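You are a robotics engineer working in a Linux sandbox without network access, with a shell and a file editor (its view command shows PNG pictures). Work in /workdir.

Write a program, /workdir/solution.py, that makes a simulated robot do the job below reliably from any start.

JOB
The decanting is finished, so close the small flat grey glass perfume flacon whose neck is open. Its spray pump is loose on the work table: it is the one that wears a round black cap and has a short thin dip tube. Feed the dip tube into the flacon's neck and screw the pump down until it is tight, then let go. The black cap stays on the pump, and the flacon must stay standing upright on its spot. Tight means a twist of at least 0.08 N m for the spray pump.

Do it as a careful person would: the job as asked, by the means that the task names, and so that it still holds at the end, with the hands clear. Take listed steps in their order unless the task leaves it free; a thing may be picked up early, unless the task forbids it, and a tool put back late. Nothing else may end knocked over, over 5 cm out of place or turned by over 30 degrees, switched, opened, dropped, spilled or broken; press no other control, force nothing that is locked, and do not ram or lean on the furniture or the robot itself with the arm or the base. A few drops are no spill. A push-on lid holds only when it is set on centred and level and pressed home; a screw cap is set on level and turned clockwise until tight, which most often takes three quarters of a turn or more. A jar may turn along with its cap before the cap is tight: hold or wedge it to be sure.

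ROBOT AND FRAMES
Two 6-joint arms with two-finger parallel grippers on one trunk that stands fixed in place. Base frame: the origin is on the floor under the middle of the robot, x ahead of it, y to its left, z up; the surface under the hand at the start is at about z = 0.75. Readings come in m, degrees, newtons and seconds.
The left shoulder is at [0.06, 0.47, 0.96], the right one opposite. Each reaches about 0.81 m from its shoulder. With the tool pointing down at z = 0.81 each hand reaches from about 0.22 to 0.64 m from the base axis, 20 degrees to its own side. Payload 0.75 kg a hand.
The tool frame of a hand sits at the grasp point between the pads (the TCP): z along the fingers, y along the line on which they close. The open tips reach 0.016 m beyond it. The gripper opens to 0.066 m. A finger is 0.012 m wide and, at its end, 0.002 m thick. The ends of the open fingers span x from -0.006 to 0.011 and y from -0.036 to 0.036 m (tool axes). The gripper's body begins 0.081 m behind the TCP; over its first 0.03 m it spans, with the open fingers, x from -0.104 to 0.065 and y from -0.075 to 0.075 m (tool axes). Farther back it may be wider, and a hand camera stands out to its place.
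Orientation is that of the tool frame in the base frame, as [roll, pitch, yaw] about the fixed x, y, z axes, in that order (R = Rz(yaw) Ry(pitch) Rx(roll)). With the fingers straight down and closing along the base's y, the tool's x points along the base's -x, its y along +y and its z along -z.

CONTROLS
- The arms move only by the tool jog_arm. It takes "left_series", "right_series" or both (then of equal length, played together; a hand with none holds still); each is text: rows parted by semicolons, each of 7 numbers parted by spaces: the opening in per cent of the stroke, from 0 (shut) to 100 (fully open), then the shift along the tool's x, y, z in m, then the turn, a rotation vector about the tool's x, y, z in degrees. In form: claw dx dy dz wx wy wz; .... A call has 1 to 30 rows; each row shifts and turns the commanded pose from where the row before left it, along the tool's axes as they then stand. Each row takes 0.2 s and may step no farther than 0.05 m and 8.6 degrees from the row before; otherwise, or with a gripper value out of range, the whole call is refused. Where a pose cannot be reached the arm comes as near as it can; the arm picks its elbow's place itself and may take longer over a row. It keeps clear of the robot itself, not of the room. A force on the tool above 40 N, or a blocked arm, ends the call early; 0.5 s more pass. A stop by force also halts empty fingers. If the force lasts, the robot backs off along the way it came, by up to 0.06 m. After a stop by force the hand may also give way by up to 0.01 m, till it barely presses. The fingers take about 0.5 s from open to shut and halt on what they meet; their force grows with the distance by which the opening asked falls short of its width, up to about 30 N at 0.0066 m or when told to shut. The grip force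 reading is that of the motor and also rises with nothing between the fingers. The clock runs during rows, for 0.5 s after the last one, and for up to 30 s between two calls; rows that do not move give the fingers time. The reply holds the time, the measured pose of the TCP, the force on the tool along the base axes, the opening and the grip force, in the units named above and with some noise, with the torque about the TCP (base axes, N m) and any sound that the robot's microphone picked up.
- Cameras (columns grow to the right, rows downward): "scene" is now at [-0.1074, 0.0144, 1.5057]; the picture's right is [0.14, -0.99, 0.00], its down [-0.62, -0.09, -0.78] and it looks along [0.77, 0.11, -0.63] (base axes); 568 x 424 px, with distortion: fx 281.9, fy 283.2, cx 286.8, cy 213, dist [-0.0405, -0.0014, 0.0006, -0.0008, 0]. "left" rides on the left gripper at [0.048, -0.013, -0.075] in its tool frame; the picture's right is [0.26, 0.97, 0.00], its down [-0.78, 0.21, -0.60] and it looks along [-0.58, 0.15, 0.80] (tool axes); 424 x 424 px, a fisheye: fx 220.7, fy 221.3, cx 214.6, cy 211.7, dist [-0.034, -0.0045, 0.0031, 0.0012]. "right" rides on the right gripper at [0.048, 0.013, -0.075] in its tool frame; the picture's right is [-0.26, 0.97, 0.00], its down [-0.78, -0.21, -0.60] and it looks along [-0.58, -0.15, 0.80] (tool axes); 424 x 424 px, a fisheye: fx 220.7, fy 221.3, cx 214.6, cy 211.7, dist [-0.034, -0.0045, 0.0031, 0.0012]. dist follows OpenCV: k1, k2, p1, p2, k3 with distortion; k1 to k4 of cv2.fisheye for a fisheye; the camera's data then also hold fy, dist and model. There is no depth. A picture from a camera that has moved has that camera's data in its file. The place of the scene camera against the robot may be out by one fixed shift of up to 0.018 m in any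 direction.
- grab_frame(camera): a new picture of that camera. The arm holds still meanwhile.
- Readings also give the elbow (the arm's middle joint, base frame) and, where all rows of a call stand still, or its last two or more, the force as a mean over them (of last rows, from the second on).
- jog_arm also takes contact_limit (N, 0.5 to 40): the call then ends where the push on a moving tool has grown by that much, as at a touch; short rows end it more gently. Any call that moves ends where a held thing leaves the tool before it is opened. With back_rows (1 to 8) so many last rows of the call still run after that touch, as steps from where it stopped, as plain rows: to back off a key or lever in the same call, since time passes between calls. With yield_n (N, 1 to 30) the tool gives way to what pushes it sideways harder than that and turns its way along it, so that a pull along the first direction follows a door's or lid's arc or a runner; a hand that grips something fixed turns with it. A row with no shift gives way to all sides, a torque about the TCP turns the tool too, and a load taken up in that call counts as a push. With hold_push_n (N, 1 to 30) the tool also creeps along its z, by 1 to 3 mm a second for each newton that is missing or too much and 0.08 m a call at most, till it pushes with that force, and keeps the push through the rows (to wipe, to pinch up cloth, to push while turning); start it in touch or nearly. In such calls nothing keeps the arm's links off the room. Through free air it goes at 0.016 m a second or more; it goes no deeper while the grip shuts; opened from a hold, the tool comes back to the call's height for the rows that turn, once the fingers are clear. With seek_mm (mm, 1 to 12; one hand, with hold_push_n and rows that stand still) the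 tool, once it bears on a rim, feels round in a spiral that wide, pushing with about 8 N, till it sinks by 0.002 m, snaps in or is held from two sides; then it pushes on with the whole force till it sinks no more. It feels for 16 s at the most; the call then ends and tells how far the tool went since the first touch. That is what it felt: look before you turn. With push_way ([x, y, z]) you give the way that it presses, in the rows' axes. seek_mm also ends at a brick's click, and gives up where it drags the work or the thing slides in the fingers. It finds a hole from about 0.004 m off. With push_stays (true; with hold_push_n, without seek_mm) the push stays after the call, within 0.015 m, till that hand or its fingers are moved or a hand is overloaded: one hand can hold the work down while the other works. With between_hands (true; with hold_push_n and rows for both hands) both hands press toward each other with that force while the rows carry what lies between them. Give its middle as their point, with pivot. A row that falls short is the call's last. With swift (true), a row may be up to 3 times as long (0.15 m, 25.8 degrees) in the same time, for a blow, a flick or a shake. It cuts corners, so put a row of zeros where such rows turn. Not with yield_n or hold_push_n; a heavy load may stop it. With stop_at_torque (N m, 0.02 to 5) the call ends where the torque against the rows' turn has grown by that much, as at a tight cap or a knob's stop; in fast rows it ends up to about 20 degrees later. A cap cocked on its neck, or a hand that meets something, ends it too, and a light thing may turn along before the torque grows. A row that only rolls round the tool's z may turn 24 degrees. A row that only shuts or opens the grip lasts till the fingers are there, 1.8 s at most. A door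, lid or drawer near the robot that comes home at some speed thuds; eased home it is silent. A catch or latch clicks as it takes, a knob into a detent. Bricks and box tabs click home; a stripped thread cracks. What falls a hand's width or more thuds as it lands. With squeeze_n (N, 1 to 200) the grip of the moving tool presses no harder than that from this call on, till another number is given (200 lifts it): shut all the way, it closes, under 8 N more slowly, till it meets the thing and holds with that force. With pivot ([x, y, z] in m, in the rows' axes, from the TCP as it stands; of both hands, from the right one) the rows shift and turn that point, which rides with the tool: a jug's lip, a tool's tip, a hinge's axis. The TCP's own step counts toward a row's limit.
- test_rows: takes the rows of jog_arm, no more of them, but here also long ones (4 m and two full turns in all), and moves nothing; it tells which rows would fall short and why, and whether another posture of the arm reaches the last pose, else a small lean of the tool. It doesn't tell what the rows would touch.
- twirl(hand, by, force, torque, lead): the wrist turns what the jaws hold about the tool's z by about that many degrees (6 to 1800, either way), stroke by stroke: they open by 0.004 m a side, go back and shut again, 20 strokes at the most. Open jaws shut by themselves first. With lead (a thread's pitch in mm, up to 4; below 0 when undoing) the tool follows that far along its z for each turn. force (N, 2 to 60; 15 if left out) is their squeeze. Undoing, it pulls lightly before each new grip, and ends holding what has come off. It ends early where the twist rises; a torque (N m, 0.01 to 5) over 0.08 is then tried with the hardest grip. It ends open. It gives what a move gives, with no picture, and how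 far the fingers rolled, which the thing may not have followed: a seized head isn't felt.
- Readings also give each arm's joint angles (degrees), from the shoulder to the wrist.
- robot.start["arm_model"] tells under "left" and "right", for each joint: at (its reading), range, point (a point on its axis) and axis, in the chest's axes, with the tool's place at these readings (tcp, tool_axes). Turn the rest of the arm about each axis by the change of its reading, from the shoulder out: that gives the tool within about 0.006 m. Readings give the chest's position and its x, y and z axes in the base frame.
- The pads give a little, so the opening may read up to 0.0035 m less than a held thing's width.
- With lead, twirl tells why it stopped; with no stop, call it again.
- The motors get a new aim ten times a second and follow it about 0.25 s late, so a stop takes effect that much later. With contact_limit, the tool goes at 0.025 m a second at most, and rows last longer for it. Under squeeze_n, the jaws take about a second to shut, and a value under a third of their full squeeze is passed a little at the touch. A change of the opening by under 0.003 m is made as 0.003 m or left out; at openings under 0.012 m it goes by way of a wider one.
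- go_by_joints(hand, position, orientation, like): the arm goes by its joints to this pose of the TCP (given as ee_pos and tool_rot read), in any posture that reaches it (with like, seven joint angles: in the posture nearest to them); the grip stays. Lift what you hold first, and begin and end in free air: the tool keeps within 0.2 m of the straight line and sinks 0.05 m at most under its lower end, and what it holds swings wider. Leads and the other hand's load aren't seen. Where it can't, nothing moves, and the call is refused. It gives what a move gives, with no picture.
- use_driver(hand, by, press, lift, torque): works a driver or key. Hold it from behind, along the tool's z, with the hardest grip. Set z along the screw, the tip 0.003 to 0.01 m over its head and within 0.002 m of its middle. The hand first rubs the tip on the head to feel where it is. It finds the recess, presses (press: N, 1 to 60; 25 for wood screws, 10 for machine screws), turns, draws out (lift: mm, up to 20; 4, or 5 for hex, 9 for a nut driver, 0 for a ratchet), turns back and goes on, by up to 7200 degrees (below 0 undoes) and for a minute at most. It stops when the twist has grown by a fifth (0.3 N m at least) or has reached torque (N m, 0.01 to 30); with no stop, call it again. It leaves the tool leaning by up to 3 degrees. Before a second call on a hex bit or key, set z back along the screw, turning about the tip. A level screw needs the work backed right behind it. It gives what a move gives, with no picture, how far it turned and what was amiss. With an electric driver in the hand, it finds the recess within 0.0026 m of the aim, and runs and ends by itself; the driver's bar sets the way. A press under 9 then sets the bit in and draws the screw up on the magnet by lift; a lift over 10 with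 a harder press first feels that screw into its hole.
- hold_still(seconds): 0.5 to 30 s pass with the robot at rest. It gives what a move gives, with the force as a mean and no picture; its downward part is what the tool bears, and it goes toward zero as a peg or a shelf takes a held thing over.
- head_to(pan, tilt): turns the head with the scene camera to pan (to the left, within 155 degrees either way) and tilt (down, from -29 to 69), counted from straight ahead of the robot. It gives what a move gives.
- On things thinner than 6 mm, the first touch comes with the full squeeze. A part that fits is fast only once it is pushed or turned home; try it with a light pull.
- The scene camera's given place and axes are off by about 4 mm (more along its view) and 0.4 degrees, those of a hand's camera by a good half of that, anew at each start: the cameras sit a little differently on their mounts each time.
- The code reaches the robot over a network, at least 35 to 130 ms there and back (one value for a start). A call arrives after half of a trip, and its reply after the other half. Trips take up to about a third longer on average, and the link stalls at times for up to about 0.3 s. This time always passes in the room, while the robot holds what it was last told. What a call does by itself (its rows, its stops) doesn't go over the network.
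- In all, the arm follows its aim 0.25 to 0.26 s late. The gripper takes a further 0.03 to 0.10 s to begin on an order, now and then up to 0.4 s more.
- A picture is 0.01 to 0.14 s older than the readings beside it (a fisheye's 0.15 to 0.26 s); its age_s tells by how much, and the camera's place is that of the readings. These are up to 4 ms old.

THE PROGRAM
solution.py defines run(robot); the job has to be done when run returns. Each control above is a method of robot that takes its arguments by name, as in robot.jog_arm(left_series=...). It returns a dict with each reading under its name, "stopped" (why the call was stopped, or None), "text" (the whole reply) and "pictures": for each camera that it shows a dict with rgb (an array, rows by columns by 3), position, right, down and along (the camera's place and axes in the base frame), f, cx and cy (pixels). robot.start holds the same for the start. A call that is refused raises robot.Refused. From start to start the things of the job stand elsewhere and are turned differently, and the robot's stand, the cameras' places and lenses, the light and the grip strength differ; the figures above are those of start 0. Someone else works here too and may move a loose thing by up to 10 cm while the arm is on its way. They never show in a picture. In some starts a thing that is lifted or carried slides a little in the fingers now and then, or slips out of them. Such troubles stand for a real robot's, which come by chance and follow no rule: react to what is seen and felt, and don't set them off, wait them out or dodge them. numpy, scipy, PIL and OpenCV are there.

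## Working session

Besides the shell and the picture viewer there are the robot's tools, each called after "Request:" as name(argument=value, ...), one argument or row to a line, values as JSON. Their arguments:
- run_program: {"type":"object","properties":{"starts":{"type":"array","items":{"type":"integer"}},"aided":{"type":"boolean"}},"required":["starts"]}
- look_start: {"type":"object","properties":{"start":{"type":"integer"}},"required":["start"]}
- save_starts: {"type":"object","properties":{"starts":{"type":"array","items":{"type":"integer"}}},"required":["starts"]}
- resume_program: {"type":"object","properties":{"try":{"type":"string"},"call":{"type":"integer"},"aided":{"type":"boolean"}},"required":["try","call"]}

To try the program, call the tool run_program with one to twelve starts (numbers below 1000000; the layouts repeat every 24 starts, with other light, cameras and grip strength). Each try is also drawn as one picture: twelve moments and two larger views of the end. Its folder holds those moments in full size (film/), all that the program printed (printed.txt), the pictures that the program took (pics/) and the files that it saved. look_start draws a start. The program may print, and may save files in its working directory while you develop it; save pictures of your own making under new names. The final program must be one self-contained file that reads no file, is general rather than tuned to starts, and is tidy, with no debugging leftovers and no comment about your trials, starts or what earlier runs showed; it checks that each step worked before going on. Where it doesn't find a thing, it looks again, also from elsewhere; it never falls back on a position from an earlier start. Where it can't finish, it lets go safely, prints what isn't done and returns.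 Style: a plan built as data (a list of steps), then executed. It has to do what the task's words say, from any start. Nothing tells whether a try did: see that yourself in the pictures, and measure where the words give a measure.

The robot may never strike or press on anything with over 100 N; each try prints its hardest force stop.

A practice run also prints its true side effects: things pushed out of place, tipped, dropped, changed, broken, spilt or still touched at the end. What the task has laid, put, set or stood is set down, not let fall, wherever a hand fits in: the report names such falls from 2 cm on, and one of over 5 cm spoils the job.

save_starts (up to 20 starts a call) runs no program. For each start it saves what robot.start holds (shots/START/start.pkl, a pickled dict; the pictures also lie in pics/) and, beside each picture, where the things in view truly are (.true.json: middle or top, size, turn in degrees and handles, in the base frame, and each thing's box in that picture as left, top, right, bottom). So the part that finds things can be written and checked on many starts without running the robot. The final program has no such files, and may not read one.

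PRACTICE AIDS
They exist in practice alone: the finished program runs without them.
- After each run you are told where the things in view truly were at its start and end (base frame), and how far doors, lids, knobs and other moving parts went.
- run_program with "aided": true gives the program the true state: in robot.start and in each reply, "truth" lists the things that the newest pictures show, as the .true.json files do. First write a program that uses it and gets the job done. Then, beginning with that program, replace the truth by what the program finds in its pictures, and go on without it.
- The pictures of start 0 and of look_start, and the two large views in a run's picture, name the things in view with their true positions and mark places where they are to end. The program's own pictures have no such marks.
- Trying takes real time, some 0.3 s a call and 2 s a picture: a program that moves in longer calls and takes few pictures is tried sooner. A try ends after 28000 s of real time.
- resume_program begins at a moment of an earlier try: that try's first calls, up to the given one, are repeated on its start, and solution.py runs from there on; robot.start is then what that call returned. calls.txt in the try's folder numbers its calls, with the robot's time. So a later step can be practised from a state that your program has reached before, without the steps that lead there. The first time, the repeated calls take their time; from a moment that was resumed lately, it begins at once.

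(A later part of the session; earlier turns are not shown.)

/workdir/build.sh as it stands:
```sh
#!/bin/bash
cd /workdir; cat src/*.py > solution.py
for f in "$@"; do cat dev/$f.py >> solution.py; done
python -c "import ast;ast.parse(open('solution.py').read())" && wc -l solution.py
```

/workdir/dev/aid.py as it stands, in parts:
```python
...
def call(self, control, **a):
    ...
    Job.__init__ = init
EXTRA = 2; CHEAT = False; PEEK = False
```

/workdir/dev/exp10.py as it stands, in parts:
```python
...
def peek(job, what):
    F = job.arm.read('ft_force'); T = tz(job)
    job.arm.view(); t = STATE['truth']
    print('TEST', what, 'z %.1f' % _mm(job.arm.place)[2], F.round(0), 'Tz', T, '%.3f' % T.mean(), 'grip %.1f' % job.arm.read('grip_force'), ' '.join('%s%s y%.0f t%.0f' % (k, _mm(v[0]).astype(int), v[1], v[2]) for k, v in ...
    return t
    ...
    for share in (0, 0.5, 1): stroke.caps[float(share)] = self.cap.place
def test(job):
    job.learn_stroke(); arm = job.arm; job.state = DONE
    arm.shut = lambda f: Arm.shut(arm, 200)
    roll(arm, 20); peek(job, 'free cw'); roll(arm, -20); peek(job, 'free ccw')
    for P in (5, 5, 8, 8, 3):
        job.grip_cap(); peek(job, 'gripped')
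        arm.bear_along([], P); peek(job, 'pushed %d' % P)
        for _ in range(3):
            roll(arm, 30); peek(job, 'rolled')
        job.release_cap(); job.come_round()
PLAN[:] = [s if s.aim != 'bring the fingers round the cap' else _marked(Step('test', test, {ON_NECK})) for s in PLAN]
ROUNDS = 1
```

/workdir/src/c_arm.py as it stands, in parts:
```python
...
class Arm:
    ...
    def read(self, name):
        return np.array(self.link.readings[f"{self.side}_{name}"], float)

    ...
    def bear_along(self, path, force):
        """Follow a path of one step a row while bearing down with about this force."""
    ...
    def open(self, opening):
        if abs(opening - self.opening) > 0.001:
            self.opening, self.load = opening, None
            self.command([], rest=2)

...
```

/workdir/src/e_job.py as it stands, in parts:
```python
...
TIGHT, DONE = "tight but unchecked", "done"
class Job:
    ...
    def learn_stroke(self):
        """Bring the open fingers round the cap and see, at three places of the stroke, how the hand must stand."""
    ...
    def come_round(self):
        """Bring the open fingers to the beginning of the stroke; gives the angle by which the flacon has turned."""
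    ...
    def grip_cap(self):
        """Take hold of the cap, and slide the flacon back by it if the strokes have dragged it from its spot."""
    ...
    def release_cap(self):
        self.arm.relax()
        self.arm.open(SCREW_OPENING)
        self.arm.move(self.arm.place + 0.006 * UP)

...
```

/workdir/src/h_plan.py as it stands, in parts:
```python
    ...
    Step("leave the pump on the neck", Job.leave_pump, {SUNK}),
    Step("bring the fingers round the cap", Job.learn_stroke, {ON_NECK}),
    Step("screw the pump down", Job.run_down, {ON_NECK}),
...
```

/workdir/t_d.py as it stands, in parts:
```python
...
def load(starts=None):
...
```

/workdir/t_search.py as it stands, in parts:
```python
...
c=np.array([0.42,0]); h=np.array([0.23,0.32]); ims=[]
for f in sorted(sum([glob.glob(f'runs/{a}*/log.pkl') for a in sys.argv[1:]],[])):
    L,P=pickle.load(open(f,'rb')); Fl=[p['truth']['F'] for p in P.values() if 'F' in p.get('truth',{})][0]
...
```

Request:
run_program(
  starts=[24,25,26,27,28,29,30,31],
  aided=true,
)

```text
start 24: the program ran to its end; ended at 521 s after 430 calls; force stops 0; side effects: none; picture: runs/048_start24/film.png
truly, at the start (base frame, m): small perfume flacon middle [0.462, -0.038, 0.776], turned -108.0 degrees; round flacon cap middle [0.524, -0.03, 0.76], turned -114.0 degrees; test tube middle [0.652, 0.092, 0.832], turned 90.0 degrees; test tube middle [0.653, 0.117, 0.832], turned 90.0 degrees; test tube middle [0.65, 0.067, 0.832], turned 90.0 degrees; test tube middle [0.648, 0.042, 0.832], turned 90.0 degrees; test tube middle [0.646, 0.017, 0.832], turned 90.0 degrees; toner cap middle [0.651, -0.314, 0.918], turned 178.0 degrees; flacon cap middle [0.633, -0.121, 0.764], turned 84.0 degrees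; flacon cap middle [0.629, -0.229, 0.764], turned 93.0 degrees; white wiping cloth middle [0.525, 0.37, 0.754], its own corners [[0.588, 0.313, 0.754], [0.571, 0.442, 0.754], [0.462, 0.427, 0.754], [0.48, 0.298, 0.755]], 100% lying open; test tube rack middle [0.663, 0.054, 0.786], turned 86.0 degrees; large storage basket middle [0.526, 0.432, 0.83], turned 89.0 degrees; toner bottle middle [0.651, -0.314, 0.835], turned 178.0 degrees; dropper cap middle [0.696, -0.051, 0.806], turned 125.0 degrees; sample cap middle [0.683, -0.289, 0.815], turned 90.0 degrees
truly, at the end (base frame, m): small perfume flacon middle [0.461, -0.039, 0.776], turned -103.0 degrees; large storage basket middle [0.526, 0.432, 0.83], turned 89.0 degrees; sample cap middle [0.54, 0.5, 0.818], turned 90.0 degrees; sample cap middle [0.565, 0.475, 0.818], turned 90.0 degrees; toner cap middle [0.651, -0.314, 0.918], turned 178.0 degrees; lettered box lid middle [0.522, -0.554, 0.778], turned 91.0 degrees; flat gift box middle [0.522, -0.554, 0.77], turned 91.0 degrees; toner bottle middle [0.651, -0.314, 0.835], turned 178.0 degrees; round flacon cap middle [0.461, -0.039, 0.809], turned 30.0 degrees
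truly, parts that move: silver button slides from 0 (shut) to 3 (open) mm: -0 at the start, -0 to -0 on the way, -0 at the end
done: the pump is tight on the flacon

start 25: the program ran to its end; ended at 395 s after 313 calls; force stops 0; side effects: none; picture: runs/048_start25/film.png
truly, at the start (base frame, m): small perfume flacon middle [0.37, -0.11, 0.776], turned -68.0 degrees; toner cap middle [0.601, -0.264, 0.918], turned 178.0 degrees; spray pump middle [0.451, 0.03, 0.76], turned -114.0 degrees; round flacon cap middle [0.474, 0.02, 0.76], turned -114.0 degrees; toner bottle middle [0.601, -0.264, 0.835], turned 178.0 degrees; test tube middle [0.596, 0.067, 0.832], turned 90.0 degrees; test tube middle [0.598, 0.092, 0.832], turned 90.0 degrees; test tube middle [0.6, 0.117, 0.832], turned 90.0 degrees; test tube middle [0.602, 0.142, 0.832], turned 90.0 degrees; test tube middle [0.603, 0.167, 0.832], turned 90.0 degrees; flacon cap middle [0.579, -0.179, 0.764], turned 93.0 degrees; sample cap middle [0.633, -0.239, 0.815], turned 90.0 degrees; square sample cap middle [0.631, 0.14, 0.842], turned 86.0 degrees; sample cap middle [0.642, -0.261, 0.814], turned 90.0 degrees; square sample cap middle [0.632, 0.165, 0.838], turned 98.0 degrees; lettered box lid middle [0.472, -0.504, 0.778], turned 91.0 degrees
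truly, at the end (base frame, m): small perfume flacon middle [0.372, -0.109, 0.776], turned 1.0 degrees; large storage basket middle [0.476, 0.482, 0.83], turned 89.0 degrees; lettered box lid middle [0.472, -0.504, 0.778], turned 91.0 degrees; round flacon cap middle [0.372, -0.109, 0.809], turned 50.0 degrees; toner cap middle [0.601, -0.264, 0.918], turned 178.0 degrees; flat gift box middle [0.472, -0.504, 0.77], turned 91.0 degrees; toner bottle middle [0.601, -0.264, 0.835], turned 178.0 degrees; slim glass vial middle [0.631, 0.364, 0.819], turned 88.0 degrees; slim glass vial middle [0.63, 0.346, 0.819], turned 88.0 degrees; test tube middle [0.603, 0.167, 0.832], turned 90.0 degrees; flacon cap middle [0.579, -0.179, 0.764], turned 93.0 degrees; test tube middle [0.602, 0.142, 0.832], turned 90.0 degrees; square sample cap middle [0.632, 0.165, 0.838], turned 98.0 degrees; white-capped sample tube middle [0.633, -0.239, 0.781], turned 90.0 degrees
truly, parts that move: silver button slides from 0 (shut) to 3 (open) mm: -0 at the start, -0 to -0 on the way, -0 at the end
done: the pump is tight on the flacon

start 26: the program ran to its end; ended at 395 s after 321 calls; force stops 0; side effects: none; picture: runs/048_start26/film.png
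truly, at the start (base frame, m): small perfume flacon middle [0.291, -0.074, 0.776], turned -40.0 degrees; toner cap middle [0.601, -0.264, 0.918], turned 178.0 degrees; toner bottle middle [0.601, -0.264, 0.835], turned 178.0 degrees; flacon cap middle [0.579, -0.179, 0.764], turned 93.0 degrees; sample cap middle [0.633, -0.239, 0.815], turned 90.0 degrees; round flacon cap middle [0.474, 0.02, 0.76], turned -114.0 degrees; flacon cap middle [0.583, -0.071, 0.764], turned 84.0 degrees; white-capped sample tube middle [0.633, -0.239, 0.781], turned 90.0 degrees; green perfume flacon middle [0.631, -0.176, 0.764], turned 93.0 degrees; dropper cap middle [0.647, 0.0, 0.806], turned 125.0 degrees; black perfume flacon middle [0.636, -0.077, 0.764], turned 84.0 degrees; test tube middle [0.596, 0.067, 0.832], turned 90.0 degrees; test tube middle [0.598, 0.092, 0.832], turned 90.0 degrees; lettered box lid middle [0.472, -0.504, 0.778], turned 91.0 degrees; dropper bottle middle [0.647, 0.0, 0.785], turned 125.0 degrees; dropper cap middle [0.666, 0.035, 0.804], turned 120.0 degrees
truly, at the end (base frame, m): small perfume flacon middle [0.292, -0.07, 0.776], turned 103.0 degrees; large storage basket middle [0.476, 0.482, 0.83], turned 89.0 degrees; lettered box lid middle [0.472, -0.504, 0.778], turned 91.0 degrees; toner cap middle [0.601, -0.264, 0.918], turned 178.0 degrees; flat gift box middle [0.472, -0.504, 0.77], turned 91.0 degrees; round flacon cap middle [0.292, -0.07, 0.809], turned -114.0 degrees; toner bottle middle [0.601, -0.264, 0.835], turned 178.0 degrees; slim glass vial middle [0.63, 0.346, 0.819], turned 88.0 degrees; slim glass vial middle [0.631, 0.365, 0.819], turned 88.0 degrees; sample cap middle [0.633, -0.239, 0.815], turned 90.0 degrees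; sample cap middle [0.642, -0.261, 0.814], turned 90.0 degrees; test tube middle [0.603, 0.167, 0.832], turned 90.0 degrees; flacon cap middle [0.579, -0.179, 0.764], turned 93.0 degrees; test tube middle [0.602, 0.142, 0.832], turned 90.0 degrees; wide sample cap middle [0.658, -0.26, 0.813], turned 90.0 degrees; white-capped sample tube middle [0.633, -0.239, 0.781], turned 90.0 degrees
done: the pump is tight on the flacon

start 27: the program ran to its end; ended at 580 s after 470 calls; force stops 0; side effects: none; picture: runs/048_start27/film.png
truly, at the start (base frame, m): small perfume flacon middle [0.439, 0.066, 0.776], turned -93.0 degrees; round flacon cap middle [0.481, 0.058, 0.76], turned -164.0 degrees; test tube middle [0.598, 0.142, 0.832], turned 90.0 degrees; test tube middle [0.6, 0.167, 0.832], turned 90.0 degrees; test tube middle [0.596, 0.117, 0.832], turned 90.0 degrees; test tube middle [0.602, 0.192, 0.832], turned 90.0 degrees; test tube middle [0.603, 0.217, 0.832], turned 90.0 degrees; toner cap middle [0.601, -0.214, 0.918], turned 178.0 degrees; test tube rack middle [0.613, 0.154, 0.786], turned 86.0 degrees; dropper cap middle [0.646, 0.049, 0.806], turned 125.0 degrees; toner bottle middle [0.601, -0.214, 0.835], turned 178.0 degrees; flacon cap middle [0.579, -0.129, 0.764], turned 93.0 degrees; flacon cap middle [0.583, -0.021, 0.764], turned 84.0 degrees; dropper cap middle [0.666, 0.084, 0.804], turned 120.0 degrees; dropper bottle middle [0.646, 0.049, 0.785], turned 125.0 degrees
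truly, at the end (base frame, m): small perfume flacon middle [0.452, 0.053, 0.776], turned 95.0 degrees; lettered box lid middle [0.472, -0.454, 0.778], turned 91.0 degrees; large storage basket middle [0.476, 0.532, 0.83], turned 89.0 degrees; flat gift box middle [0.472, -0.454, 0.77], turned 91.0 degrees; toner cap middle [0.601, -0.214, 0.918], turned 178.0 degrees; sample cap middle [0.49, 0.6, 0.818], turned 90.0 degrees; test tube middle [0.603, 0.217, 0.832], turned 90.0 degrees; test tube middle [0.602, 0.192, 0.832], turned 90.0 degrees; slim glass vial middle [0.63, 0.396, 0.819], turned 88.0 degrees; toner bottle middle [0.601, -0.214, 0.835], turned 178.0 degrees; slim glass vial middle [0.631, 0.414, 0.819], turned 88.0 degrees; round flacon cap middle [0.452, 0.053, 0.809], turned -107.0 degrees; slim glass vial middle [0.633, 0.433, 0.819], turned 88.0 degrees; test tube middle [0.6, 0.167, 0.832], turned 90.0 degrees; slim glass vial middle [0.635, 0.452, 0.819], turned 88.0 degrees; square sample cap middle [0.631, 0.19, 0.842], turned 86.0 degrees
done: the pump is tight on the flacon

start 28: the program ran to its end; ended at 304 s after 257 calls; force stops 0; side effects: none; picture: runs/048_start28/film.png
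truly, at the start (base frame, m): small perfume flacon middle [0.444, 0.059, 0.776], turned 131.0 degrees; test tube middle [0.653, 0.217, 0.832], turned 90.0 degrees; test tube middle [0.652, 0.192, 0.832], turned 90.0 degrees; test tube middle [0.65, 0.167, 0.832], turned 90.0 degrees; square sample cap middle [0.681, 0.19, 0.842], turned 86.0 degrees; test tube middle [0.648, 0.142, 0.832], turned 90.0 degrees; large storage basket middle [0.526, 0.532, 0.83], turned 89.0 degrees; slim glass vial middle [0.68, 0.396, 0.819], turned 88.0 degrees; white wiping cloth middle [0.525, 0.47, 0.754], its own corners [[0.588, 0.413, 0.754], [0.571, 0.542, 0.754], [0.462, 0.527, 0.754], [0.48, 0.398, 0.755]], 100% lying open; test tube middle [0.646, 0.117, 0.832], turned 90.0 degrees; slim glass vial middle [0.681, 0.414, 0.819], turned 88.0 degrees; slim glass vial middle [0.683, 0.433, 0.819], turned 88.0 degrees; sample cap middle [0.5, 0.57, 0.818], turned 90.0 degrees; spray pump middle [0.501, 0.08, 0.76], turned -114.0 degrees; slim glass vial middle [0.685, 0.452, 0.819], turned 88.0 degrees; test tube rack middle [0.663, 0.154, 0.786], turned 86.0 degrees
truly, at the end (base frame, m): small perfume flacon middle [0.442, 0.055, 0.776], turned 68.0 degrees; round flacon cap middle [0.442, 0.055, 0.809], turned 116.0 degrees; flacon cap middle [0.633, -0.021, 0.764], turned 84.0 degrees; test tube middle [0.646, 0.117, 0.832], turned 90.0 degrees; test tube middle [0.648, 0.142, 0.832], turned 90.0 degrees; test tube middle [0.65, 0.167, 0.832], turned 90.0 degrees; test tube rack middle [0.663, 0.154, 0.786], turned 86.0 degrees; wide sample cap middle [0.677, 0.14, 0.82], turned 90.0 degrees; test tube middle [0.652, 0.192, 0.832], turned 90.0 degrees; gold-capped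 sample vial middle [0.677, 0.14, 0.787], turned 90.0 degrees; dropper cap middle [0.696, 0.049, 0.806], turned 125.0 degrees; dropper bottle middle [0.696, 0.049, 0.785], turned 125.0 degrees; test tube middle [0.653, 0.217, 0.832], turned 90.0 degrees; flacon cap middle [0.629, -0.129, 0.764], turned 93.0 degrees; black perfume flacon middle [0.686, -0.027, 0.764], turned 84.0 degrees; square sample cap middle [0.681, 0.19, 0.842], turned 86.0 degrees
not done: the pump is loose on the neck

start 29: the program ran to its end; ended at 464 s after 214 calls; force stops 0; side effects: none; picture: runs/048_start29/film.png
truly, at the start (base frame, m): small perfume flacon middle [0.419, -0.123, 0.776], turned -173.0 degrees; toner cap middle [0.651, -0.314, 0.918], turned 178.0 degrees; toner bottle middle [0.651, -0.314, 0.835], turned 178.0 degrees; sample cap middle [0.683, -0.289, 0.815], turned 90.0 degrees; flacon cap middle [0.629, -0.229, 0.764], turned 93.0 degrees; lettered box lid middle [0.522, -0.554, 0.778], turned 91.0 degrees; white-capped sample tube middle [0.683, -0.289, 0.781], turned 90.0 degrees; flat gift box middle [0.522, -0.554, 0.77], turned 91.0 degrees; green perfume flacon middle [0.681, -0.226, 0.764], turned 93.0 degrees; flacon cap middle [0.633, -0.121, 0.764], turned 84.0 degrees; round flacon cap middle [0.524, -0.03, 0.76], turned -114.0 degrees; black perfume flacon middle [0.686, -0.127, 0.764], turned 84.0 degrees; dropper cap middle [0.696, -0.051, 0.806], turned 125.0 degrees; test tube middle [0.65, 0.067, 0.832], turned 90.0 degrees; test tube middle [0.648, 0.042, 0.832], turned 90.0 degrees; test tube middle [0.652, 0.092, 0.832], turned 90.0 degrees
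truly, at the end (base frame, m): small perfume flacon middle [0.419, -0.123, 0.776], turned -173.0 degrees; large storage basket middle [0.526, 0.432, 0.83], turned 89.0 degrees; sample cap middle [0.565, 0.475, 0.818], turned 90.0 degrees; toner cap middle [0.651, -0.314, 0.918], turned 178.0 degrees; lettered box lid middle [0.522, -0.554, 0.778], turned 91.0 degrees; flat gift box middle [0.522, -0.554, 0.77], turned 91.0 degrees; toner bottle middle [0.651, -0.314, 0.835], turned 178.0 degrees
not done: the pump is not found

start 30: the program ran to its end; ended at 141 s after 118 calls; force stops 0; side effects: flacon grey overcap is still touched; picture: runs/048_start30/film.png
truly, at the start (base frame, m): small perfume flacon middle [0.457, 0.043, 0.776], turned -78.0 degrees; toner cap middle [0.601, -0.214, 0.918], turned 178.0 degrees; test tube middle [0.602, 0.192, 0.832], turned 90.0 degrees; test tube middle [0.603, 0.217, 0.832], turned 90.0 degrees; test tube middle [0.6, 0.167, 0.832], turned 90.0 degrees; test tube middle [0.598, 0.142, 0.832], turned 90.0 degrees; round flacon cap middle [0.495, 0.095, 0.76], turned 66.0 degrees; test tube middle [0.596, 0.117, 0.832], turned 90.0 degrees; square sample cap middle [0.631, 0.19, 0.842], turned 86.0 degrees; square sample cap middle [0.632, 0.215, 0.838], turned 98.0 degrees; toner bottle middle [0.601, -0.214, 0.835], turned 178.0 degrees; flacon cap middle [0.579, -0.129, 0.764], turned 93.0 degrees; test tube rack middle [0.613, 0.154, 0.786], turned 86.0 degrees; sample cap middle [0.633, -0.189, 0.815], turned 90.0 degrees; flacon cap middle [0.583, -0.021, 0.764], turned 84.0 degrees; white-capped sample tube middle [0.633, -0.189, 0.781], turned 90.0 degrees
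truly, at the end (base frame, m): small perfume flacon middle [0.457, 0.043, 0.776], turned -78.0 degrees; round flacon cap middle [0.486, 0.025, 0.846], turned 89.0 degrees; spray pump middle [0.478, 0.036, 0.825], turned 89.0 degrees; flacon cap middle [0.583, -0.021, 0.764], turned 84.0 degrees; test tube middle [0.596, 0.117, 0.832], turned 90.0 degrees; test tube middle [0.598, 0.142, 0.832], turned 90.0 degrees; dropper cap middle [0.646, 0.049, 0.806], turned 125.0 degrees; dropper bottle middle [0.646, 0.049, 0.785], turned 125.0 degrees; test tube middle [0.6, 0.167, 0.832], turned 90.0 degrees; wide sample cap middle [0.627, 0.14, 0.82], turned 90.0 degrees; black perfume flacon middle [0.636, -0.027, 0.764], turned 84.0 degrees; dropper cap middle [0.666, 0.084, 0.804], turned 120.0 degrees; test tube rack middle [0.613, 0.154, 0.786], turned 86.0 degrees; gold-capped sample vial middle [0.627, 0.14, 0.787], turned 90.0 degrees; green perfume flacon middle [0.631, -0.126, 0.764], turned 93.0 degrees; dropper bottle middle [0.666, 0.084, 0.783], turned 120.0 degrees
not done: the pump is in the hand

start 31: the program ran to its end; ended at 641 s after 516 calls; force stops 0; side effects: none; picture: runs/048_start31/film.png
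truly, at the start (base frame, m): small perfume flacon middle [0.559, -0.114, 0.776], turned -80.0 degrees; toner cap middle [0.651, -0.264, 0.918], turned 178.0 degrees; round flacon cap middle [0.524, 0.02, 0.76], turned -114.0 degrees; toner bottle middle [0.651, -0.264, 0.835], turned 178.0 degrees; flacon cap middle [0.629, -0.179, 0.764], turned 93.0 degrees; test tube middle [0.646, 0.067, 0.832], turned 90.0 degrees; test tube middle [0.648, 0.092, 0.832], turned 90.0 degrees; test tube middle [0.65, 0.117, 0.832], turned 90.0 degrees; test tube middle [0.652, 0.142, 0.832], turned 90.0 degrees; sample cap middle [0.683, -0.239, 0.815], turned 90.0 degrees; test tube middle [0.653, 0.167, 0.832], turned 90.0 degrees; flacon cap middle [0.633, -0.071, 0.764], turned 84.0 degrees; sample cap middle [0.692, -0.261, 0.814], turned 90.0 degrees; white-capped sample tube middle [0.683, -0.239, 0.781], turned 90.0 degrees; square sample cap middle [0.682, 0.165, 0.838], turned 98.0 degrees; wide sample cap middle [0.708, -0.26, 0.813], turned 90.0 degrees
truly, at the end (base frame, m): small perfume flacon middle [0.553, -0.114, 0.776], turned 27.0 degrees; large storage basket middle [0.526, 0.482, 0.83], turned 89.0 degrees; lettered box lid middle [0.522, -0.504, 0.778], turned 91.0 degrees; flat gift box middle [0.522, -0.504, 0.77], turned 91.0 degrees; toner cap middle [0.651, -0.264, 0.918], turned 178.0 degrees; toner bottle middle [0.651, -0.264, 0.835], turned 178.0 degrees; round flacon cap middle [0.553, -0.114, 0.809], turned -167.0 degrees
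truly, parts that move: silver button slides from 0 (shut) to 3 (open) mm: -0 at the start, -0 to -0 on the way, -0 at the end
done: the pump is tight on the flacon
```

```bash
cd /workdir; cat > t_s.py <<'EOF'
"per-stroke summary: t_s.py 032_start50 ..."
import sys,re,glob,pickle,numpy as np
np.set_printoptions(precision=2,suppress=True,linewidth=200,floatmode='fixed',sign=' ')
for d in sorted(sum([glob.glob(f'runs/{a}*') for a in sys.argv[1:]],[])):
    t=open(f'{d}/debug.txt').read(); L,P=pickle.load(open(f'{d}/log.pkl','rb'))
    B=[e for e in L if e['op']=='bear']
    print(d[5:], *['\n   '+re.sub(' +',' ',l.strip())[:100] for l in t[t.find('bring the fingers'):].splitlines() if re.match('setback|TEST',l)][:6])
    pics=sorted(n for n in P if 'C' in P[n].get('truth',{}) and 'F' in P[n]['truth'])
    groups=[]
    for e in B:
        if e['rows']==0: groups.append([])
        groups[-1].append(e)
    tot=0
    for k,g in enumerate(groups):
        a=P[max(n for n in pics if n<g[0]['n'])]['truth']; later=[n for n in pics if n>g[-1]['n']]
        if not later: continue
        b=P[min(later)]['truth']; c=(a['C'][1]-b['C'][1]+60)%360-60; f=(a['F'][1]-b['F'][1]+60)%360-60; tot+=c-f
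        if k==0: print('   %s lean %.0f grip %.0f'%(g[0]['side'],np.degrees(np.arccos(-g[0]['axes'][2,2])),g[0]['grip']))
        print('   cap %3d fl %3d tot %3d z%d'%(c,f,tot,b['C'][0][2]*1e3+.5),'mv',((b['F'][0]-a['F'][0])*1e3).round().astype(int)[:2],'T',np.array([100*e['T'].mean(0)@e['axes'][:,2] for e in g]).round().astype(int),'Fz',np.array([e['F'][2] for e in g]).round().astype(int),'dz %.0f'%((g[-1]['place'][2]-g[0]['place'][2])*1e3))
EOF
python t_s.py 048
```

```text
048_start24 
   TEST lifted [-1.2 -1.8 2.1] LATCHED 0.811 0.779
   right lean 19 grip 25
   cap 120 fl   3 tot 117 z810 mv [-1 -1] T [-1  2  0  1] Fz [10 -1  7  6] dz -5
   cap 120 fl   0 tot 237 z809 mv [ 2 -1] T [ 2 -1  0 -2] Fz [ 8  0  7  7] dz -5
   cap 120 fl  11 tot 346 z809 mv [ 0  1] T [-3 -1 -1 -2] Fz [11 -1  8  6] dz -4
   cap 112 fl  79 tot 379 z809 mv [-6  3] T [ 0 -1  0  0] Fz [ 11   0   6   8] dz -5
   cap 117 fl  92 tot 404 z809 mv [-1  2] T [ 1  0  3 -3] Fz [ 10   0   7   7] dz -5
   cap 119 fl  97 tot 426 z809 mv [ 8 -8] T [-3  0  3 -1] Fz [ 8 -1  6  5] dz -5
   cap 119 fl  83 tot 462 z809 mv [-1  0] T [ 2  4 -4 -6] Fz [ 10   0   8   7] dz -5
   cap 120 fl  88 tot 494 z809 mv [-2  2] T [ -2   0 -10  -3] Fz [ 8 -1  8  7] dz -5
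   cap 119 fl  86 tot 527 z809 mv [ 1  3] T [ 1  6  2 -2] Fz [ 9  1  8  8] dz -5
   cap 120 fl  89 tot 558 z809 mv [ 0 -2] T [  0   4  -2 -10] Fz [ 12   0   6   7] dz -5
   cap 121 fl  86 tot 593 z809 mv [ 1  0] T [ 2  2  4 -3] Fz [ 9  0  9  7] dz -5
048_start25 
   TEST lifted [-0.6 -0.3 8.9] LATCHED 0.818 0.785
   right lean 4 grip 25
   cap 150 fl  10 tot 140 z810 mv [-1 -4] T [ 3 -6 -6 -5] Fz [ 9 10  5 -2] dz -1
   cap 150 fl   3 tot 287 z809 mv [ 1 -1] T [ 1 -3 -6 -3] Fz [11 12 10 -3] dz -1
   cap 148 fl  44 tot 391 z809 mv [-1  1] T [-1  0 -3 -8] Fz [ 12  13  12   1] dz -0
   cap 148 fl  68 tot 471 z809 mv [ 3  0] T [ 2 -6 -2 -8] Fz [ 11  13  11   1] dz -1
   cap 149 fl  83 tot 537 z809 mv [ 1 -2] T [  5 -10  -4  -7] Fz [14 13  6 -2] dz -1
   cap 151 fl  82 tot 606 z809 mv [ 0  0] T [ 5 -7 -2  4] Fz [ 13  12  10   0] dz -0
048_start26 
   TEST lifted [ 0.8 1.6 10.7] LATCHED 0.82 0.787
   right lean 3 grip 33
   cap 148 fl   2 tot 146 z810 mv [ 0  1] T [  4  -6 -15 -13] Fz [ 10   7  12  16] dz -1
   cap 149 fl   0 tot 295 z809 mv [-1 -2] T [  8  -1 -12  -1] Fz [  7  10   9  11] dz -2
   cap 148 fl  30 tot 413 z809 mv [ 0  2] T [ 3 -1 -3 -6] Fz [  7  10  10  14] dz -1
   cap 148 fl  66 tot 495 z809 mv [ 2  2] T [ 10  -2 -17  -3] Fz [ 12   8  12  12] dz -0
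   cap 150 fl  64 tot 581 z809 mv [-1  1] T [ -5 -14  -3  -8] Fz [  9   6  14  12] dz -0
   cap 147 fl  54 tot 674 z809 mv [ 2  2] T [  0 -14  -6 -14] Fz [  9   9  17  15] dz -0
048_start27 
   TEST lifted [ 3.4 -2.1 15.2] LATCHED 0.824 0.792 
   setback: something holds the left arm back 
   TEST lifted [ 2.9 -3. 14. ] LATCHED 0.823 0.79
   left lean 3 grip 22
   cap 151 fl   2 tot 149 z810 mv [ 5 -4] T [-2 -7 -3 -3] Fz [ 10   7   9  10] dz -2
   cap 151 fl  35 tot 265 z809 mv [ 0 -3] T [ 0 -7 -5 -2] Fz [  9   5   7  10] dz -1
   cap 139 fl  40 tot 364 z809 mv [-8  4] T [ 2 -3 -1 -6] Fz [10 -2  4  5] dz -1
   cap 134 fl  89 tot 409 z809 mv [ 1  0] T [  3 -10  -9  -8] Fz [  8   6   8  10] dz -3
   cap 147 fl 102 tot 454 z809 mv [ 3 -3] T [-2 -7 -5 -5] Fz [ 8  5  6  8] dz -3
   cap 151 fl 119 tot 486 z809 mv [ 1  0] T [  2  -9 -10  -5] Fz [ 10   0   2   4] dz -0
   cap 149 fl 119 tot 516 z809 mv [ 2 -6] T [ 4 -7 -6 -5] Fz [ 10   2   0   8] dz -1
   cap 151 fl 128 tot 539 z809 mv [-3  6] T [ 1 -6 -9 -7] Fz [11 -2  0  3] dz -0
   cap 156 fl 126 tot 569 z809 mv [ 3 -3] T [ 4 -5 -7 -5] Fz [ 9  1  3  5] dz -0
   cap 150 fl 129 tot 590 z809 mv [ 2 -3] T [ -1  -8 -11 -10] Fz [ 8 -3 -2  1] dz -0
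048_start28 
   setback: the left arm cannot reach there 
   setback: the cap is not to be seen on the flacon 
   setback: the left arm cannot reach there 
   setback: the left arm cannot reach there 
   setback: the left arm cannot reach there 
   setback: the left arm cannot reach there
   left lean 4 grip 26
   cap 125 fl   5 tot 120 z811 mv [ 3 -2] T [ 3 -2  1 -1] Fz [ 13   0  14   3] dz 1
   cap 117 fl  22 tot 215 z810 mv [-8  0] T [-1 -2 -6 -7] Fz [  8   4  10   5] dz 1
   cap 121 fl  15 tot 321 z810 mv [ 4 -1] T [ 1 -2 -1 -2] Fz [  9   5  10   3] dz -1
   cap 123 fl  21 tot 423 z809 mv [-1 -1] T [ 0  0  0 -2] Fz [  9   5  13   4] dz -0
048_start29
048_start30
048_start31 
   setback: the pump does not run down its thread 
   TEST lifted [-1.5 -0.5 6.4] LATCHED 0.815 0.783
   right lean 28 grip 23
   cap  92 fl  -1 tot  93 z810 mv [ 1  3] T [-6 -1 -3 -2] Fz [ 8  1  7  5] dz -9
   cap  91 fl   0 tot 184 z810 mv [-2 -1] T [  2   5  10   3] Fz [ 9  0  7  5] dz -9
   cap  92 fl   3 tot 273 z809 mv [ 3  0] T [ 2 -1  9  3] Fz [ 10   0   7   4] dz -8
   cap  91 fl   9 tot 355 z809 mv [-3 -1] T [-8  3  7  5] Fz [ 12   0   8   6] dz -9
   cap  86 fl  52 tot 389 z809 mv [-3  2] T [ 3  0  4 -5] Fz [10 -1  8  7] dz -8
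   cap  90 fl  64 tot 415 z809 mv [ 1 -3] T [ 2  5  4  0] Fz [ 10   1   7   7] dz -8
   cap  91 fl  65 tot 441 z809 mv [ 4  0] T [-4  2  7 -2] Fz [ 10   1   7   6] dz -8
   cap  91 fl  59 tot 473 z809 mv [ 0 -2] T [-2 -1  4 -6] Fz [ 10   0   8   8] dz -8
   cap  89 fl  61 tot 501 z809 mv [-3  3] T [10  3  4 -5] Fz [ 10   0  10   6] dz -8
   cap  91 fl  68 tot 524 z809 mv [ 1  4] T [ 1  6 -1 -3] Fz [ 9 -1  8  7] dz -8
   cap  88 fl  62 tot 550 z809 mv [-1 -6] T [ 4  4  0 -7] Fz [ 9  1  7  7] dz -9
   cap  91 fl  69 tot 572 z809 mv [ 1  3] T [-2  5  7  1] Fz [ 11   1   7   6] dz -8
   cap  73 fl  54 tot 591 z809 mv [-4  3] T [-5 -2  1  3] Fz [10 -1  7  5] dz -7
   cap  69 fl  48 tot 612 z809 mv [-1 -5] T [-1  4 -1  0] Fz [ 11   1   7   8] dz -6
```

```bash
cd /workdir; tail -3 runs/047_start50/calls.txt | cut -c1-100; python - <<'EOF'
s=open('dev/exp10.py').read()
a=s.index('def test(job):'); b=s.index('PLAN[:]')
s=s[:a]+'''def test(job):
    job.learn_stroke(); arm = job.arm; job.state = DONE
    for P in (8, 1, 4):
        for k in range(2):
            job.grip_cap(); arm.bear_along([], P); peek(job, 'pushed %d' % P)
            for step in ((1, 24), (4, 12))[k]:
                n = int(24 / step); claw = 0
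                arm.link.call('jog_arm', **{arm.side + '_series': ';'.join(['0 0 0 0 0 0 %f' % step] * n)}); arm.aim = arm.aim + np.eye(6)[5] * 24 * arm.linkage.sign
                peek(job, 'rolled %d deg/s' % (step * 5))
            job.release_cap(); job.come_round()
'''+s[b:]
s=s.replace("'grip %.1f' % job.arm.read('grip_force'), ","")
open('dev/exp12.py','w').write(s)
EOF
sed -i 's/^EXTRA = 2/EXTRA = 0/' dev/aid.py; ./build.sh aid exp12
```

```text
424 471.3 s jog_arm
425 474.6 s jog_arm
426 474.7 s grab_frame
1710 solution.py
```

Request:
resume_program(
  try="047_start50",
  call=240,
  aided=true,
)

```text
start 50: the program ran to its end; ended at 499 s after 195 calls; force stops 0; side effects: none; picture: runs/049_start50/film.png
truly, at the start (base frame, m): small perfume flacon middle [0.291, -0.074, 0.776], turned -40.0 degrees; toner cap middle [0.601, -0.264, 0.918], turned 178.0 degrees; toner bottle middle [0.601, -0.264, 0.835], turned 178.0 degrees; flacon cap middle [0.579, -0.179, 0.764], turned 93.0 degrees; sample cap middle [0.633, -0.239, 0.815], turned 90.0 degrees; white-capped sample tube middle [0.633, -0.239, 0.781], turned 90.0 degrees; spray pump middle [0.451, 0.031, 0.76], turned -114.0 degrees; flacon cap middle [0.583, -0.071, 0.764], turned 84.0 degrees; round flacon cap middle [0.474, 0.02, 0.76], turned -114.0 degrees; green perfume flacon middle [0.631, -0.176, 0.764], turned 93.0 degrees; test tube middle [0.598, 0.092, 0.832], turned 90.0 degrees; test tube middle [0.6, 0.117, 0.832], turned 90.0 degrees; test tube middle [0.596, 0.067, 0.832], turned 90.0 degrees; test tube middle [0.602, 0.142, 0.832], turned 90.0 degrees; test tube middle [0.603, 0.167, 0.832], turned 90.0 degrees; black perfume flacon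 middle [0.636, -0.077, 0.764], turned 84.0 degrees
truly, at the end (base frame, m): small perfume flacon middle [0.276, -0.089, 0.776], turned -52.0 degrees; round flacon cap middle [0.276, -0.089, 0.809], turned -15.0 degrees; large storage basket middle [0.476, 0.482, 0.83], turned 89.0 degrees; flacon cap middle [0.583, -0.071, 0.764], turned 84.0 degrees; flacon cap middle [0.579, -0.179, 0.764], turned 93.0 degrees; white wiping cloth middle [0.475, 0.42, 0.754], its own corners [[0.538, 0.364, 0.754], [0.52, 0.492, 0.754], [0.411, 0.477, 0.754], [0.429, 0.348, 0.755]], 100% lying open; test tube middle [0.596, 0.067, 0.832], turned 90.0 degrees; test tube middle [0.598, 0.092, 0.832], turned 90.0 degrees; black perfume flacon middle [0.636, -0.077, 0.764], turned 84.0 degrees; toner bottle middle [0.601, -0.264, 0.835], turned 178.0 degrees; green perfume flacon middle [0.631, -0.176, 0.764], turned 93.0 degrees; dropper cap middle [0.647, 0.0, 0.806], turned 125.0 degrees; test tube middle [0.6, 0.117, 0.832], turned 90.0 degrees; dropper bottle middle [0.647, 0.0, 0.785], turned 125.0 degrees; toner cap middle [0.601, -0.264, 0.918], turned 178.0 degrees; test tube rack middle [0.613, 0.104, 0.786], turned 86.0 degrees
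done: the pump is tight on the flacon
```

```bash
cd /workdir; grep -h -E "TEST|setback|Error" runs/049*/debug.txt | cut -c6-170 | tr -s ' '
```

```text
pushed 8 z 816.4 [-0. 1. 15.] Tz [0.06 0.04 0.03 0.05 0.04] 0.044 C[278 -82 810] y-90 t0 F[278 -82 776] y-43 t0
rolled 5 deg/s z 815.9 [-4. -5. 11.] Tz [0.06 0.05 0.03 0.04 0.03] 0.042 C[278 -83 810] y-113 t0 F[278 -83 776] y-43 t0
rolled 120 deg/s z 815.8 [ 5. 8. 12.] Tz [0.05 0.06 0.06 0.08 0.1 ] 0.070 C[277 -83 810] y-136 t0 F[277 -83 776] y-43 t0
pushed 8 z 817.6 [ 1. 4. 14.] Tz [-0.01 -0.04 0.01 -0.03 -0.03] -0.020 C[279 -83 810] y-139 t0 F[279 -83 776] y-44 t0
rolled 20 deg/s z 816.0 [ 1. 3. 13.] Tz [0.03 0.04 0.03 0.06 0.02] 0.036 C[278 -83 810] y-167 t0 F[278 -83 776] y-44 t0
rolled 60 deg/s z 816.0 [1. 2. 9.] Tz [0.11 0. 0.02 0.04 0.07] 0.048 C[278 -84 810] y169 t0 F[278 -84 776] y-45 t0
pushed 1 z 818.1 [ 0. -0. 12.] Tz [-0.08 -0.1 -0.09 -0.06 -0.05] -0.076 C[279 -82 810] y169 t0 F[279 -82 776] y-44 t0
rolled 5 deg/s z 817.1 [ 3. 7. 11.] Tz [0.07 0.12 0.09 0.08 0.11] 0.094 C[279 -83 809] y147 t0 F[279 -83 776] y-45 t0
rolled 120 deg/s z 817.0 [-4. -6. 6.] Tz [0.01 0.05 0.03 0.06 0.06] 0.042 C[279 -84 809] y123 t0 F[279 -84 776] y-47 t0
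pushed 1 z 817.8 [0. 1. 9.] Tz [0. 0.05 0.05 0.04 0.03] 0.034 C[279 -84 809] y123 t0 F[279 -84 776] y-46 t0
rolled 20 deg/s z 817.6 [-3. -4. 9.] Tz [ 0.03 0.06 0.02 -0.04 0. ] 0.014 C[279 -84 809] y99 t0 F[279 -84 776] y-47 t0
rolled 60 deg/s z 817.4 [-4. -8. 8.] Tz [0.02 0.14 0.16 0.14 0.14] 0.120 C[279 -84 809] y75 t0 F[279 -84 776] y-47 t0
pushed 4 z 816.0 [ 2. 4. 13.] Tz [0.07 0.04 0.02 0.06 0.02] 0.042 C[279 -83 809] y74 t0 F[279 -84 776] y-47 t0
rolled 5 deg/s z 815.8 [-1. -1. 10.] Tz [0.09 0.08 0.08 0.09 0.12] 0.092 C[279 -84 809] y50 t0 F[279 -84 776] y-47 t0
rolled 120 deg/s z 815.6 [ 0. 0. 10.] Tz [0.07 0.07 0.06 0.07 0.07] 0.068 C[279 -84 809] y26 t0 F[279 -84 776] y-48 t0
pushed 4 z 818.4 [-4. -4. 12.] Tz [ 0.03 0.01 -0.02 -0.03 -0.02] -0.006 C[278 -86 809] y27 t0 F[278 -86 776] y-48 t0
rolled 20 deg/s z 817.6 [ 4. 7. 13.] Tz [0.08 0.05 0.06 0.05 0.05] 0.058 C[277 -87 809] y7 t0 F[277 -87 776] y-50 t0
rolled 60 deg/s z 817.1 [ 5. 8. 13.] Tz [0.08 0.09 0.1 0.08 0.14] 0.098 C[277 -88 809] y-15 t0 F[277 -88 776] y-52 t0
```

Request:
resume_program(
  try="047_start50",
  call=426,
  aided=true,
)

```text
start 50: the program ran to its end; ended at 681 s after 198 calls; force stops 0; side effects: none; picture: runs/050_start50/film.png
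truly, at the start (base frame, m): small perfume flacon middle [0.291, -0.074, 0.776], turned -40.0 degrees; toner cap middle [0.601, -0.264, 0.918], turned 178.0 degrees; toner bottle middle [0.601, -0.264, 0.835], turned 178.0 degrees; flacon cap middle [0.579, -0.179, 0.764], turned 93.0 degrees; sample cap middle [0.633, -0.239, 0.815], turned 90.0 degrees; white-capped sample tube middle [0.633, -0.239, 0.781], turned 90.0 degrees; spray pump middle [0.451, 0.031, 0.76], turned -114.0 degrees; flacon cap middle [0.583, -0.071, 0.764], turned 84.0 degrees; round flacon cap middle [0.474, 0.02, 0.76], turned -114.0 degrees; green perfume flacon middle [0.631, -0.176, 0.764], turned 93.0 degrees; test tube middle [0.598, 0.092, 0.832], turned 90.0 degrees; test tube middle [0.6, 0.117, 0.832], turned 90.0 degrees; test tube middle [0.596, 0.067, 0.832], turned 90.0 degrees; test tube middle [0.602, 0.142, 0.832], turned 90.0 degrees; test tube middle [0.603, 0.167, 0.832], turned 90.0 degrees; black perfume flacon middle [0.636, -0.077, 0.764], turned 84.0 degrees
truly, at the end (base frame, m): small perfume flacon middle [0.276, -0.082, 0.776], turned -141.0 degrees; round flacon cap middle [0.276, -0.082, 0.809], turned -74.0 degrees; large storage basket middle [0.476, 0.482, 0.83], turned 89.0 degrees; flacon cap middle [0.583, -0.071, 0.764], turned 84.0 degrees; flacon cap middle [0.579, -0.179, 0.764], turned 93.0 degrees; white wiping cloth middle [0.475, 0.42, 0.754], its own corners [[0.538, 0.364, 0.754], [0.52, 0.492, 0.754], [0.411, 0.477, 0.754], [0.429, 0.348, 0.755]], 100% lying open; test tube middle [0.596, 0.067, 0.832], turned 90.0 degrees; test tube middle [0.598, 0.092, 0.832], turned 90.0 degrees; black perfume flacon middle [0.636, -0.077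, 0.764], turned 84.0 degrees; toner bottle middle [0.601, -0.264, 0.835], turned 178.0 degrees; test tube middle [0.6, 0.117, 0.832], turned 90.0 degrees; dropper cap middle [0.647, 0.0, 0.806], turned 125.0 degrees; green perfume flacon middle [0.631, -0.176, 0.764], turned 93.0 degrees; dropper bottle middle [0.647, 0.0, 0.785], turned 125.0 degrees; test tube rack middle [0.613, 0.104, 0.786], turned 86.0 degrees; toner cap middle [0.601, -0.264, 0.918], turned 178.0 degrees
done: the pump is tight on the flacon
```

```bash
cd /workdir; grep -h -E "TEST|setback|Error" runs/050*/debug.txt | cut -c6-170 | tr -s ' '
```

```text
pushed 8 z 817.2 [ 1. 6. 18.] Tz [0.09 0.02 0.02 0.01 0.03] 0.034 C[280 -72 809] y-174 t0 F[280 -71 776] y-61 t0
rolled 5 deg/s z 817.0 [ 3. 5. 14.] Tz [0.06 0.09 0.07 0.07 0.05] 0.068 C[280 -73 809] y162 t1 F[280 -73 776] y-63 t0
rolled 120 deg/s z 816.4 [-4. -6. 13.] Tz [0.18 0.18 0.2 0.19 0.18] 0.186 C[277 -75 809] y139 t1 F[278 -75 776] y-72 t0
pushed 8 z 816.8 [-7. -8. 11.] Tz [ 0.08 -0.02 -0.03 0.01 -0.03] 0.002 C[279 -74 809] y139 t0 F[279 -74 776] y-73 t0
rolled 20 deg/s z 814.2 [ 2. 5. 13.] Tz [0.17 0.14 0.15 0.19 0.16] 0.162 C[278 -75 809] y127 t0 F[279 -75 776] y-74 t0
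rolled 60 deg/s z 814.0 [-0. -2. 10.] Tz [0.03 0.11 0.06 0.08 0.05] 0.066 C[277 -76 809] y106 t1 F[277 -76 776] y-82 t0
pushed 1 z 817.0 [ 1. 3. 11.] Tz [-0.02 0.01 0.02 0.02 0.03] 0.012 C[277 -76 809] y106 t0 F[277 -76 776] y-82 t0
rolled 5 deg/s z 817.1 [ 1. 2. 11.] Tz [0.2 0.03 0.04 0.04 0.03] 0.068 C[277 -76 809] y82 t1 F[278 -76 776] y-84 t0
rolled 120 deg/s z 817.0 [-0. -1. 9.] Tz [0.15 0.19 0.16 0.18 0.16] 0.168 C[276 -77 809] y59 t1 F[277 -77 776] y-99 t0
pushed 1 z 816.6 [-5. -6. 10.] Tz [-0.13 -0.1 -0.1 -0.08 -0.09] -0.100 C[278 -76 809] y60 t0 F[278 -76 776] y-98 t0
rolled 20 deg/s z 816.2 [ -6. -10. 7.] Tz [0.11 0.17 0.15 0.02 0.03] 0.096 C[278 -77 809] y38 t0 F[278 -77 776] y-101 t0
rolled 60 deg/s z 816.1 [-1. -1. 11.] Tz [0.17 0.08 0.07 0.05 0.06] 0.086 C[276 -77 809] y15 t1 F[277 -77 776] y-112 t0
pushed 4 z 818.2 [-4. -6. 10.] Tz [0.01 0.03 0.06 0.02 0.01] 0.026 C[277 -77 809] y15 t0 F[277 -77 776] y-112 t0
rolled 5 deg/s z 817.4 [-2. -2. 11.] Tz [0.19 0.2 0.14 0.18 0.14] 0.170 C[277 -78 809] y-9 t0 F[277 -78 776] y-114 t0
rolled 120 deg/s z 817.3 [-1. -3. 10.] Tz [ 0.02 0.01 -0.01 0.02 0.08] 0.024 C[276 -79 809] y-32 t1 F[276 -79 776] y-128 t0
pushed 4 z 817.9 [ 2. 2. 12.] Tz [ 0.01 0. -0.03 -0.03 0.02] -0.006 C[277 -79 809] y-31 t0 F[277 -79 776] y-128 t0
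rolled 20 deg/s z 817.5 [ 2. 0. 12.] Tz [0.12 0.17 0.16 0.12 0.16] 0.146 C[277 -81 809] y-52 t1 F[277 -80 776] y-131 t0
rolled 60 deg/s z 817.2 [ 3. 3. 12.] Tz [0.14 0.16 0.17 0.17 0.2 ] 0.168 C[275 -81 809] y-74 t1 F[276 -81 776] y-141 t0
```

```bash
cd /workdir; for s in 28 29 30 27; do echo "=== $s"; grep -n -E "setback|plan_|stop" runs/048_start$s/debug.txt | cut -c1-150 | awk '{k=$0; sub(/^[0-9]+:/,"",k); if (k!=p) print; p=k}' | head -16; done; grep -n -m1 -B8 "cannot reach" runs/048_start28/debug.txt | cut -c1-170;  grep -n -m1 -B4 "holds the" runs/048_start27/debug.txt | cut -c1-170
```

```text
=== 28
15:    plan_feed_grip (np.float64(inf), 'left')
18:    plan_carry (np.float64(1.4), 'left', [-15, 180, 8])
23:    plan_carry (np.float64(1.3), 'left', [-15, 180, 8])
60:    plan_feed_grip (np.float64(0.0), 'left')
90:    plan_feed (np.int64(350), array([ 0.453, -0.035,  0.823]), array([ 0.  ,  0.87, -0.5 ]), array([-0.  ,  0.5 ,  0.87]))
170:    plan_stroke ('left', 150, array([ 0.06,  0.03, -1.  ]), array([-0.9 , -0.42, -0.07]))
193:setback: the left arm cannot reach there
205:    plan_stroke ('left', 120, array([ 0.13,  0.04, -0.99]), array([-0.96, -0.26, -0.14]))
308:setback: the cap is not to be seen on the flacon
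311:setback: the left arm cannot reach there
=== 29
17:    plan_feed_grip (np.float64(inf), 'left')
20:    plan_carry (np.float64(2.9), 'right', [-20, 0, -16])
25:    plan_carry (np.float64(3.0), 'left', [-35, 180, 8])
40:  [42] stop stopped in row 5 (right hand): the held thing left the tool; the commanded pose is now the measured one None
41:setback: the right arm was stopped: stopped in row 5 (right hand): the held thing left the tool; the commanded pose is now the measured one
60:    plan_feed_grip (np.float64(inf), 'left')
63:    plan_carry (np.float64(1.1), 'left', [-15, 0, -8])
68:    plan_carry (np.float64(1.3), 'left', [-20, 180, -8])
85:setback: the pump has slipped out of the fingers
88:  [84] stop stopped in row 1 (left hand): the held thing left the tool; the commanded pose is now the measured one None
105:    plan_feed_grip (np.float64(inf), 'left')
108:    plan_carry (np.float64(2.9), 'right', [35, 0, -8])
112:setback: the pump is not where it was seen
130:    plan_feed_grip (np.float64(inf), 'left')
133:    plan_carry (np.float64(3.0), 'right', [35, 0, -8])
138:    plan_carry (np.float64(3.6), 'left', [-25, 180, -16])
=== 30
17:    plan_feed_grip (np.float64(inf), 'left')
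20:    plan_carry (np.float64(2.2), 'left', [5, 0, 8])
25:    plan_carry (np.float64(1.7), 'left', [-5, 180, 8])
30:    plan_carry (np.float64(3.6), 'left', [-10, 180, 16])
35:    plan_carry (np.float64(3.7), 'left', [-10, 180, 16])
72:    plan_feed_grip (np.float64(0.0), 'left')
102:    plan_feed (np.int64(350), array([ 0.471, -0.041,  0.823]), array([ 0.  ,  0.87, -0.5 ]), array([-0.  ,  0.5 ,  0.87]))
173:setback: the neck or the tube is out of sight
176:setback: the left arm cannot reach there
=== 27
15:    plan_feed_grip (np.float64(inf), 'left')
18:    plan_carry (np.float64(10.5), 'left', [-15, 0, 24])
23:    plan_carry (np.float64(6.0), 'left', [-15, 0, 16])
28:    plan_carry (np.float64(6.5), 'left', [-15, 0, 16])
65:    plan_feed_grip (np.float64(0.0), 'right')
95:    plan_feed (np.int64(90), array([0.361, 0.098, 0.891]), array([ 0.66, -0.38, -0.64]), array([-0.56,  0.32, -0.77]))
155:setback: the neck or the tube is out of sight
171:    plan_feed (np.int64(10), array([0.437, 0.16 , 0.891]), array([-0.2 , -0.74, -0.64]), array([ 0.17,  0.62, -0.77]))
251:    plan_stroke ('left', 150, array([ 0.,  0., -1.]), array([-0.87, -0.5 , -0.  ]))
475:setback: something holds the left arm back
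185-    capped True cap 0.50 body 0.69
186-    learn lean 5.6 tilt [-4.4  3.   0. ]
187-    move left to [448.4  50.3 819.3] miss [ 0.1  0.9 -1.2] F [ 9. -8.  4.] call 154
188-  [155 t=178] left C[449  58 814] y-118 t18 F[444  59 776] y131 t0
189-      seek closed 0.95 moved [-2.9  5.5  9. ] err [ 0.7 -4.2  3.2] ax [ 0.16 -0.03  0.99]
190-      closed 0.95 moved [0.  0.1 0.2] err [ 0.8 -4.   3.4] ax [ 0.17 -0.03  0.99] yaw -2
191-    capped True cap 0.43 body 0.52
192-    learn lean 9.2 tilt [0.1 9.8 0. ]
193:setback: the left arm cannot reach there
471-  [444 t=546] left C[445  62 809] y-105 t0 F[446  62 776] y97 t0
472-    move left to [446.   68.3 833.4] miss [ 3.4 -2.1  3.2] F [ 3. -3. -9.] call 445
473-  [446 t=547] left C[449  60 824] y-105 t1 F[449  59 792] y97 t1
474-TEST lifted [ 3.4 -2.1 15.2] LATCHED 0.824 0.792
475:setback: something holds the left arm back
```

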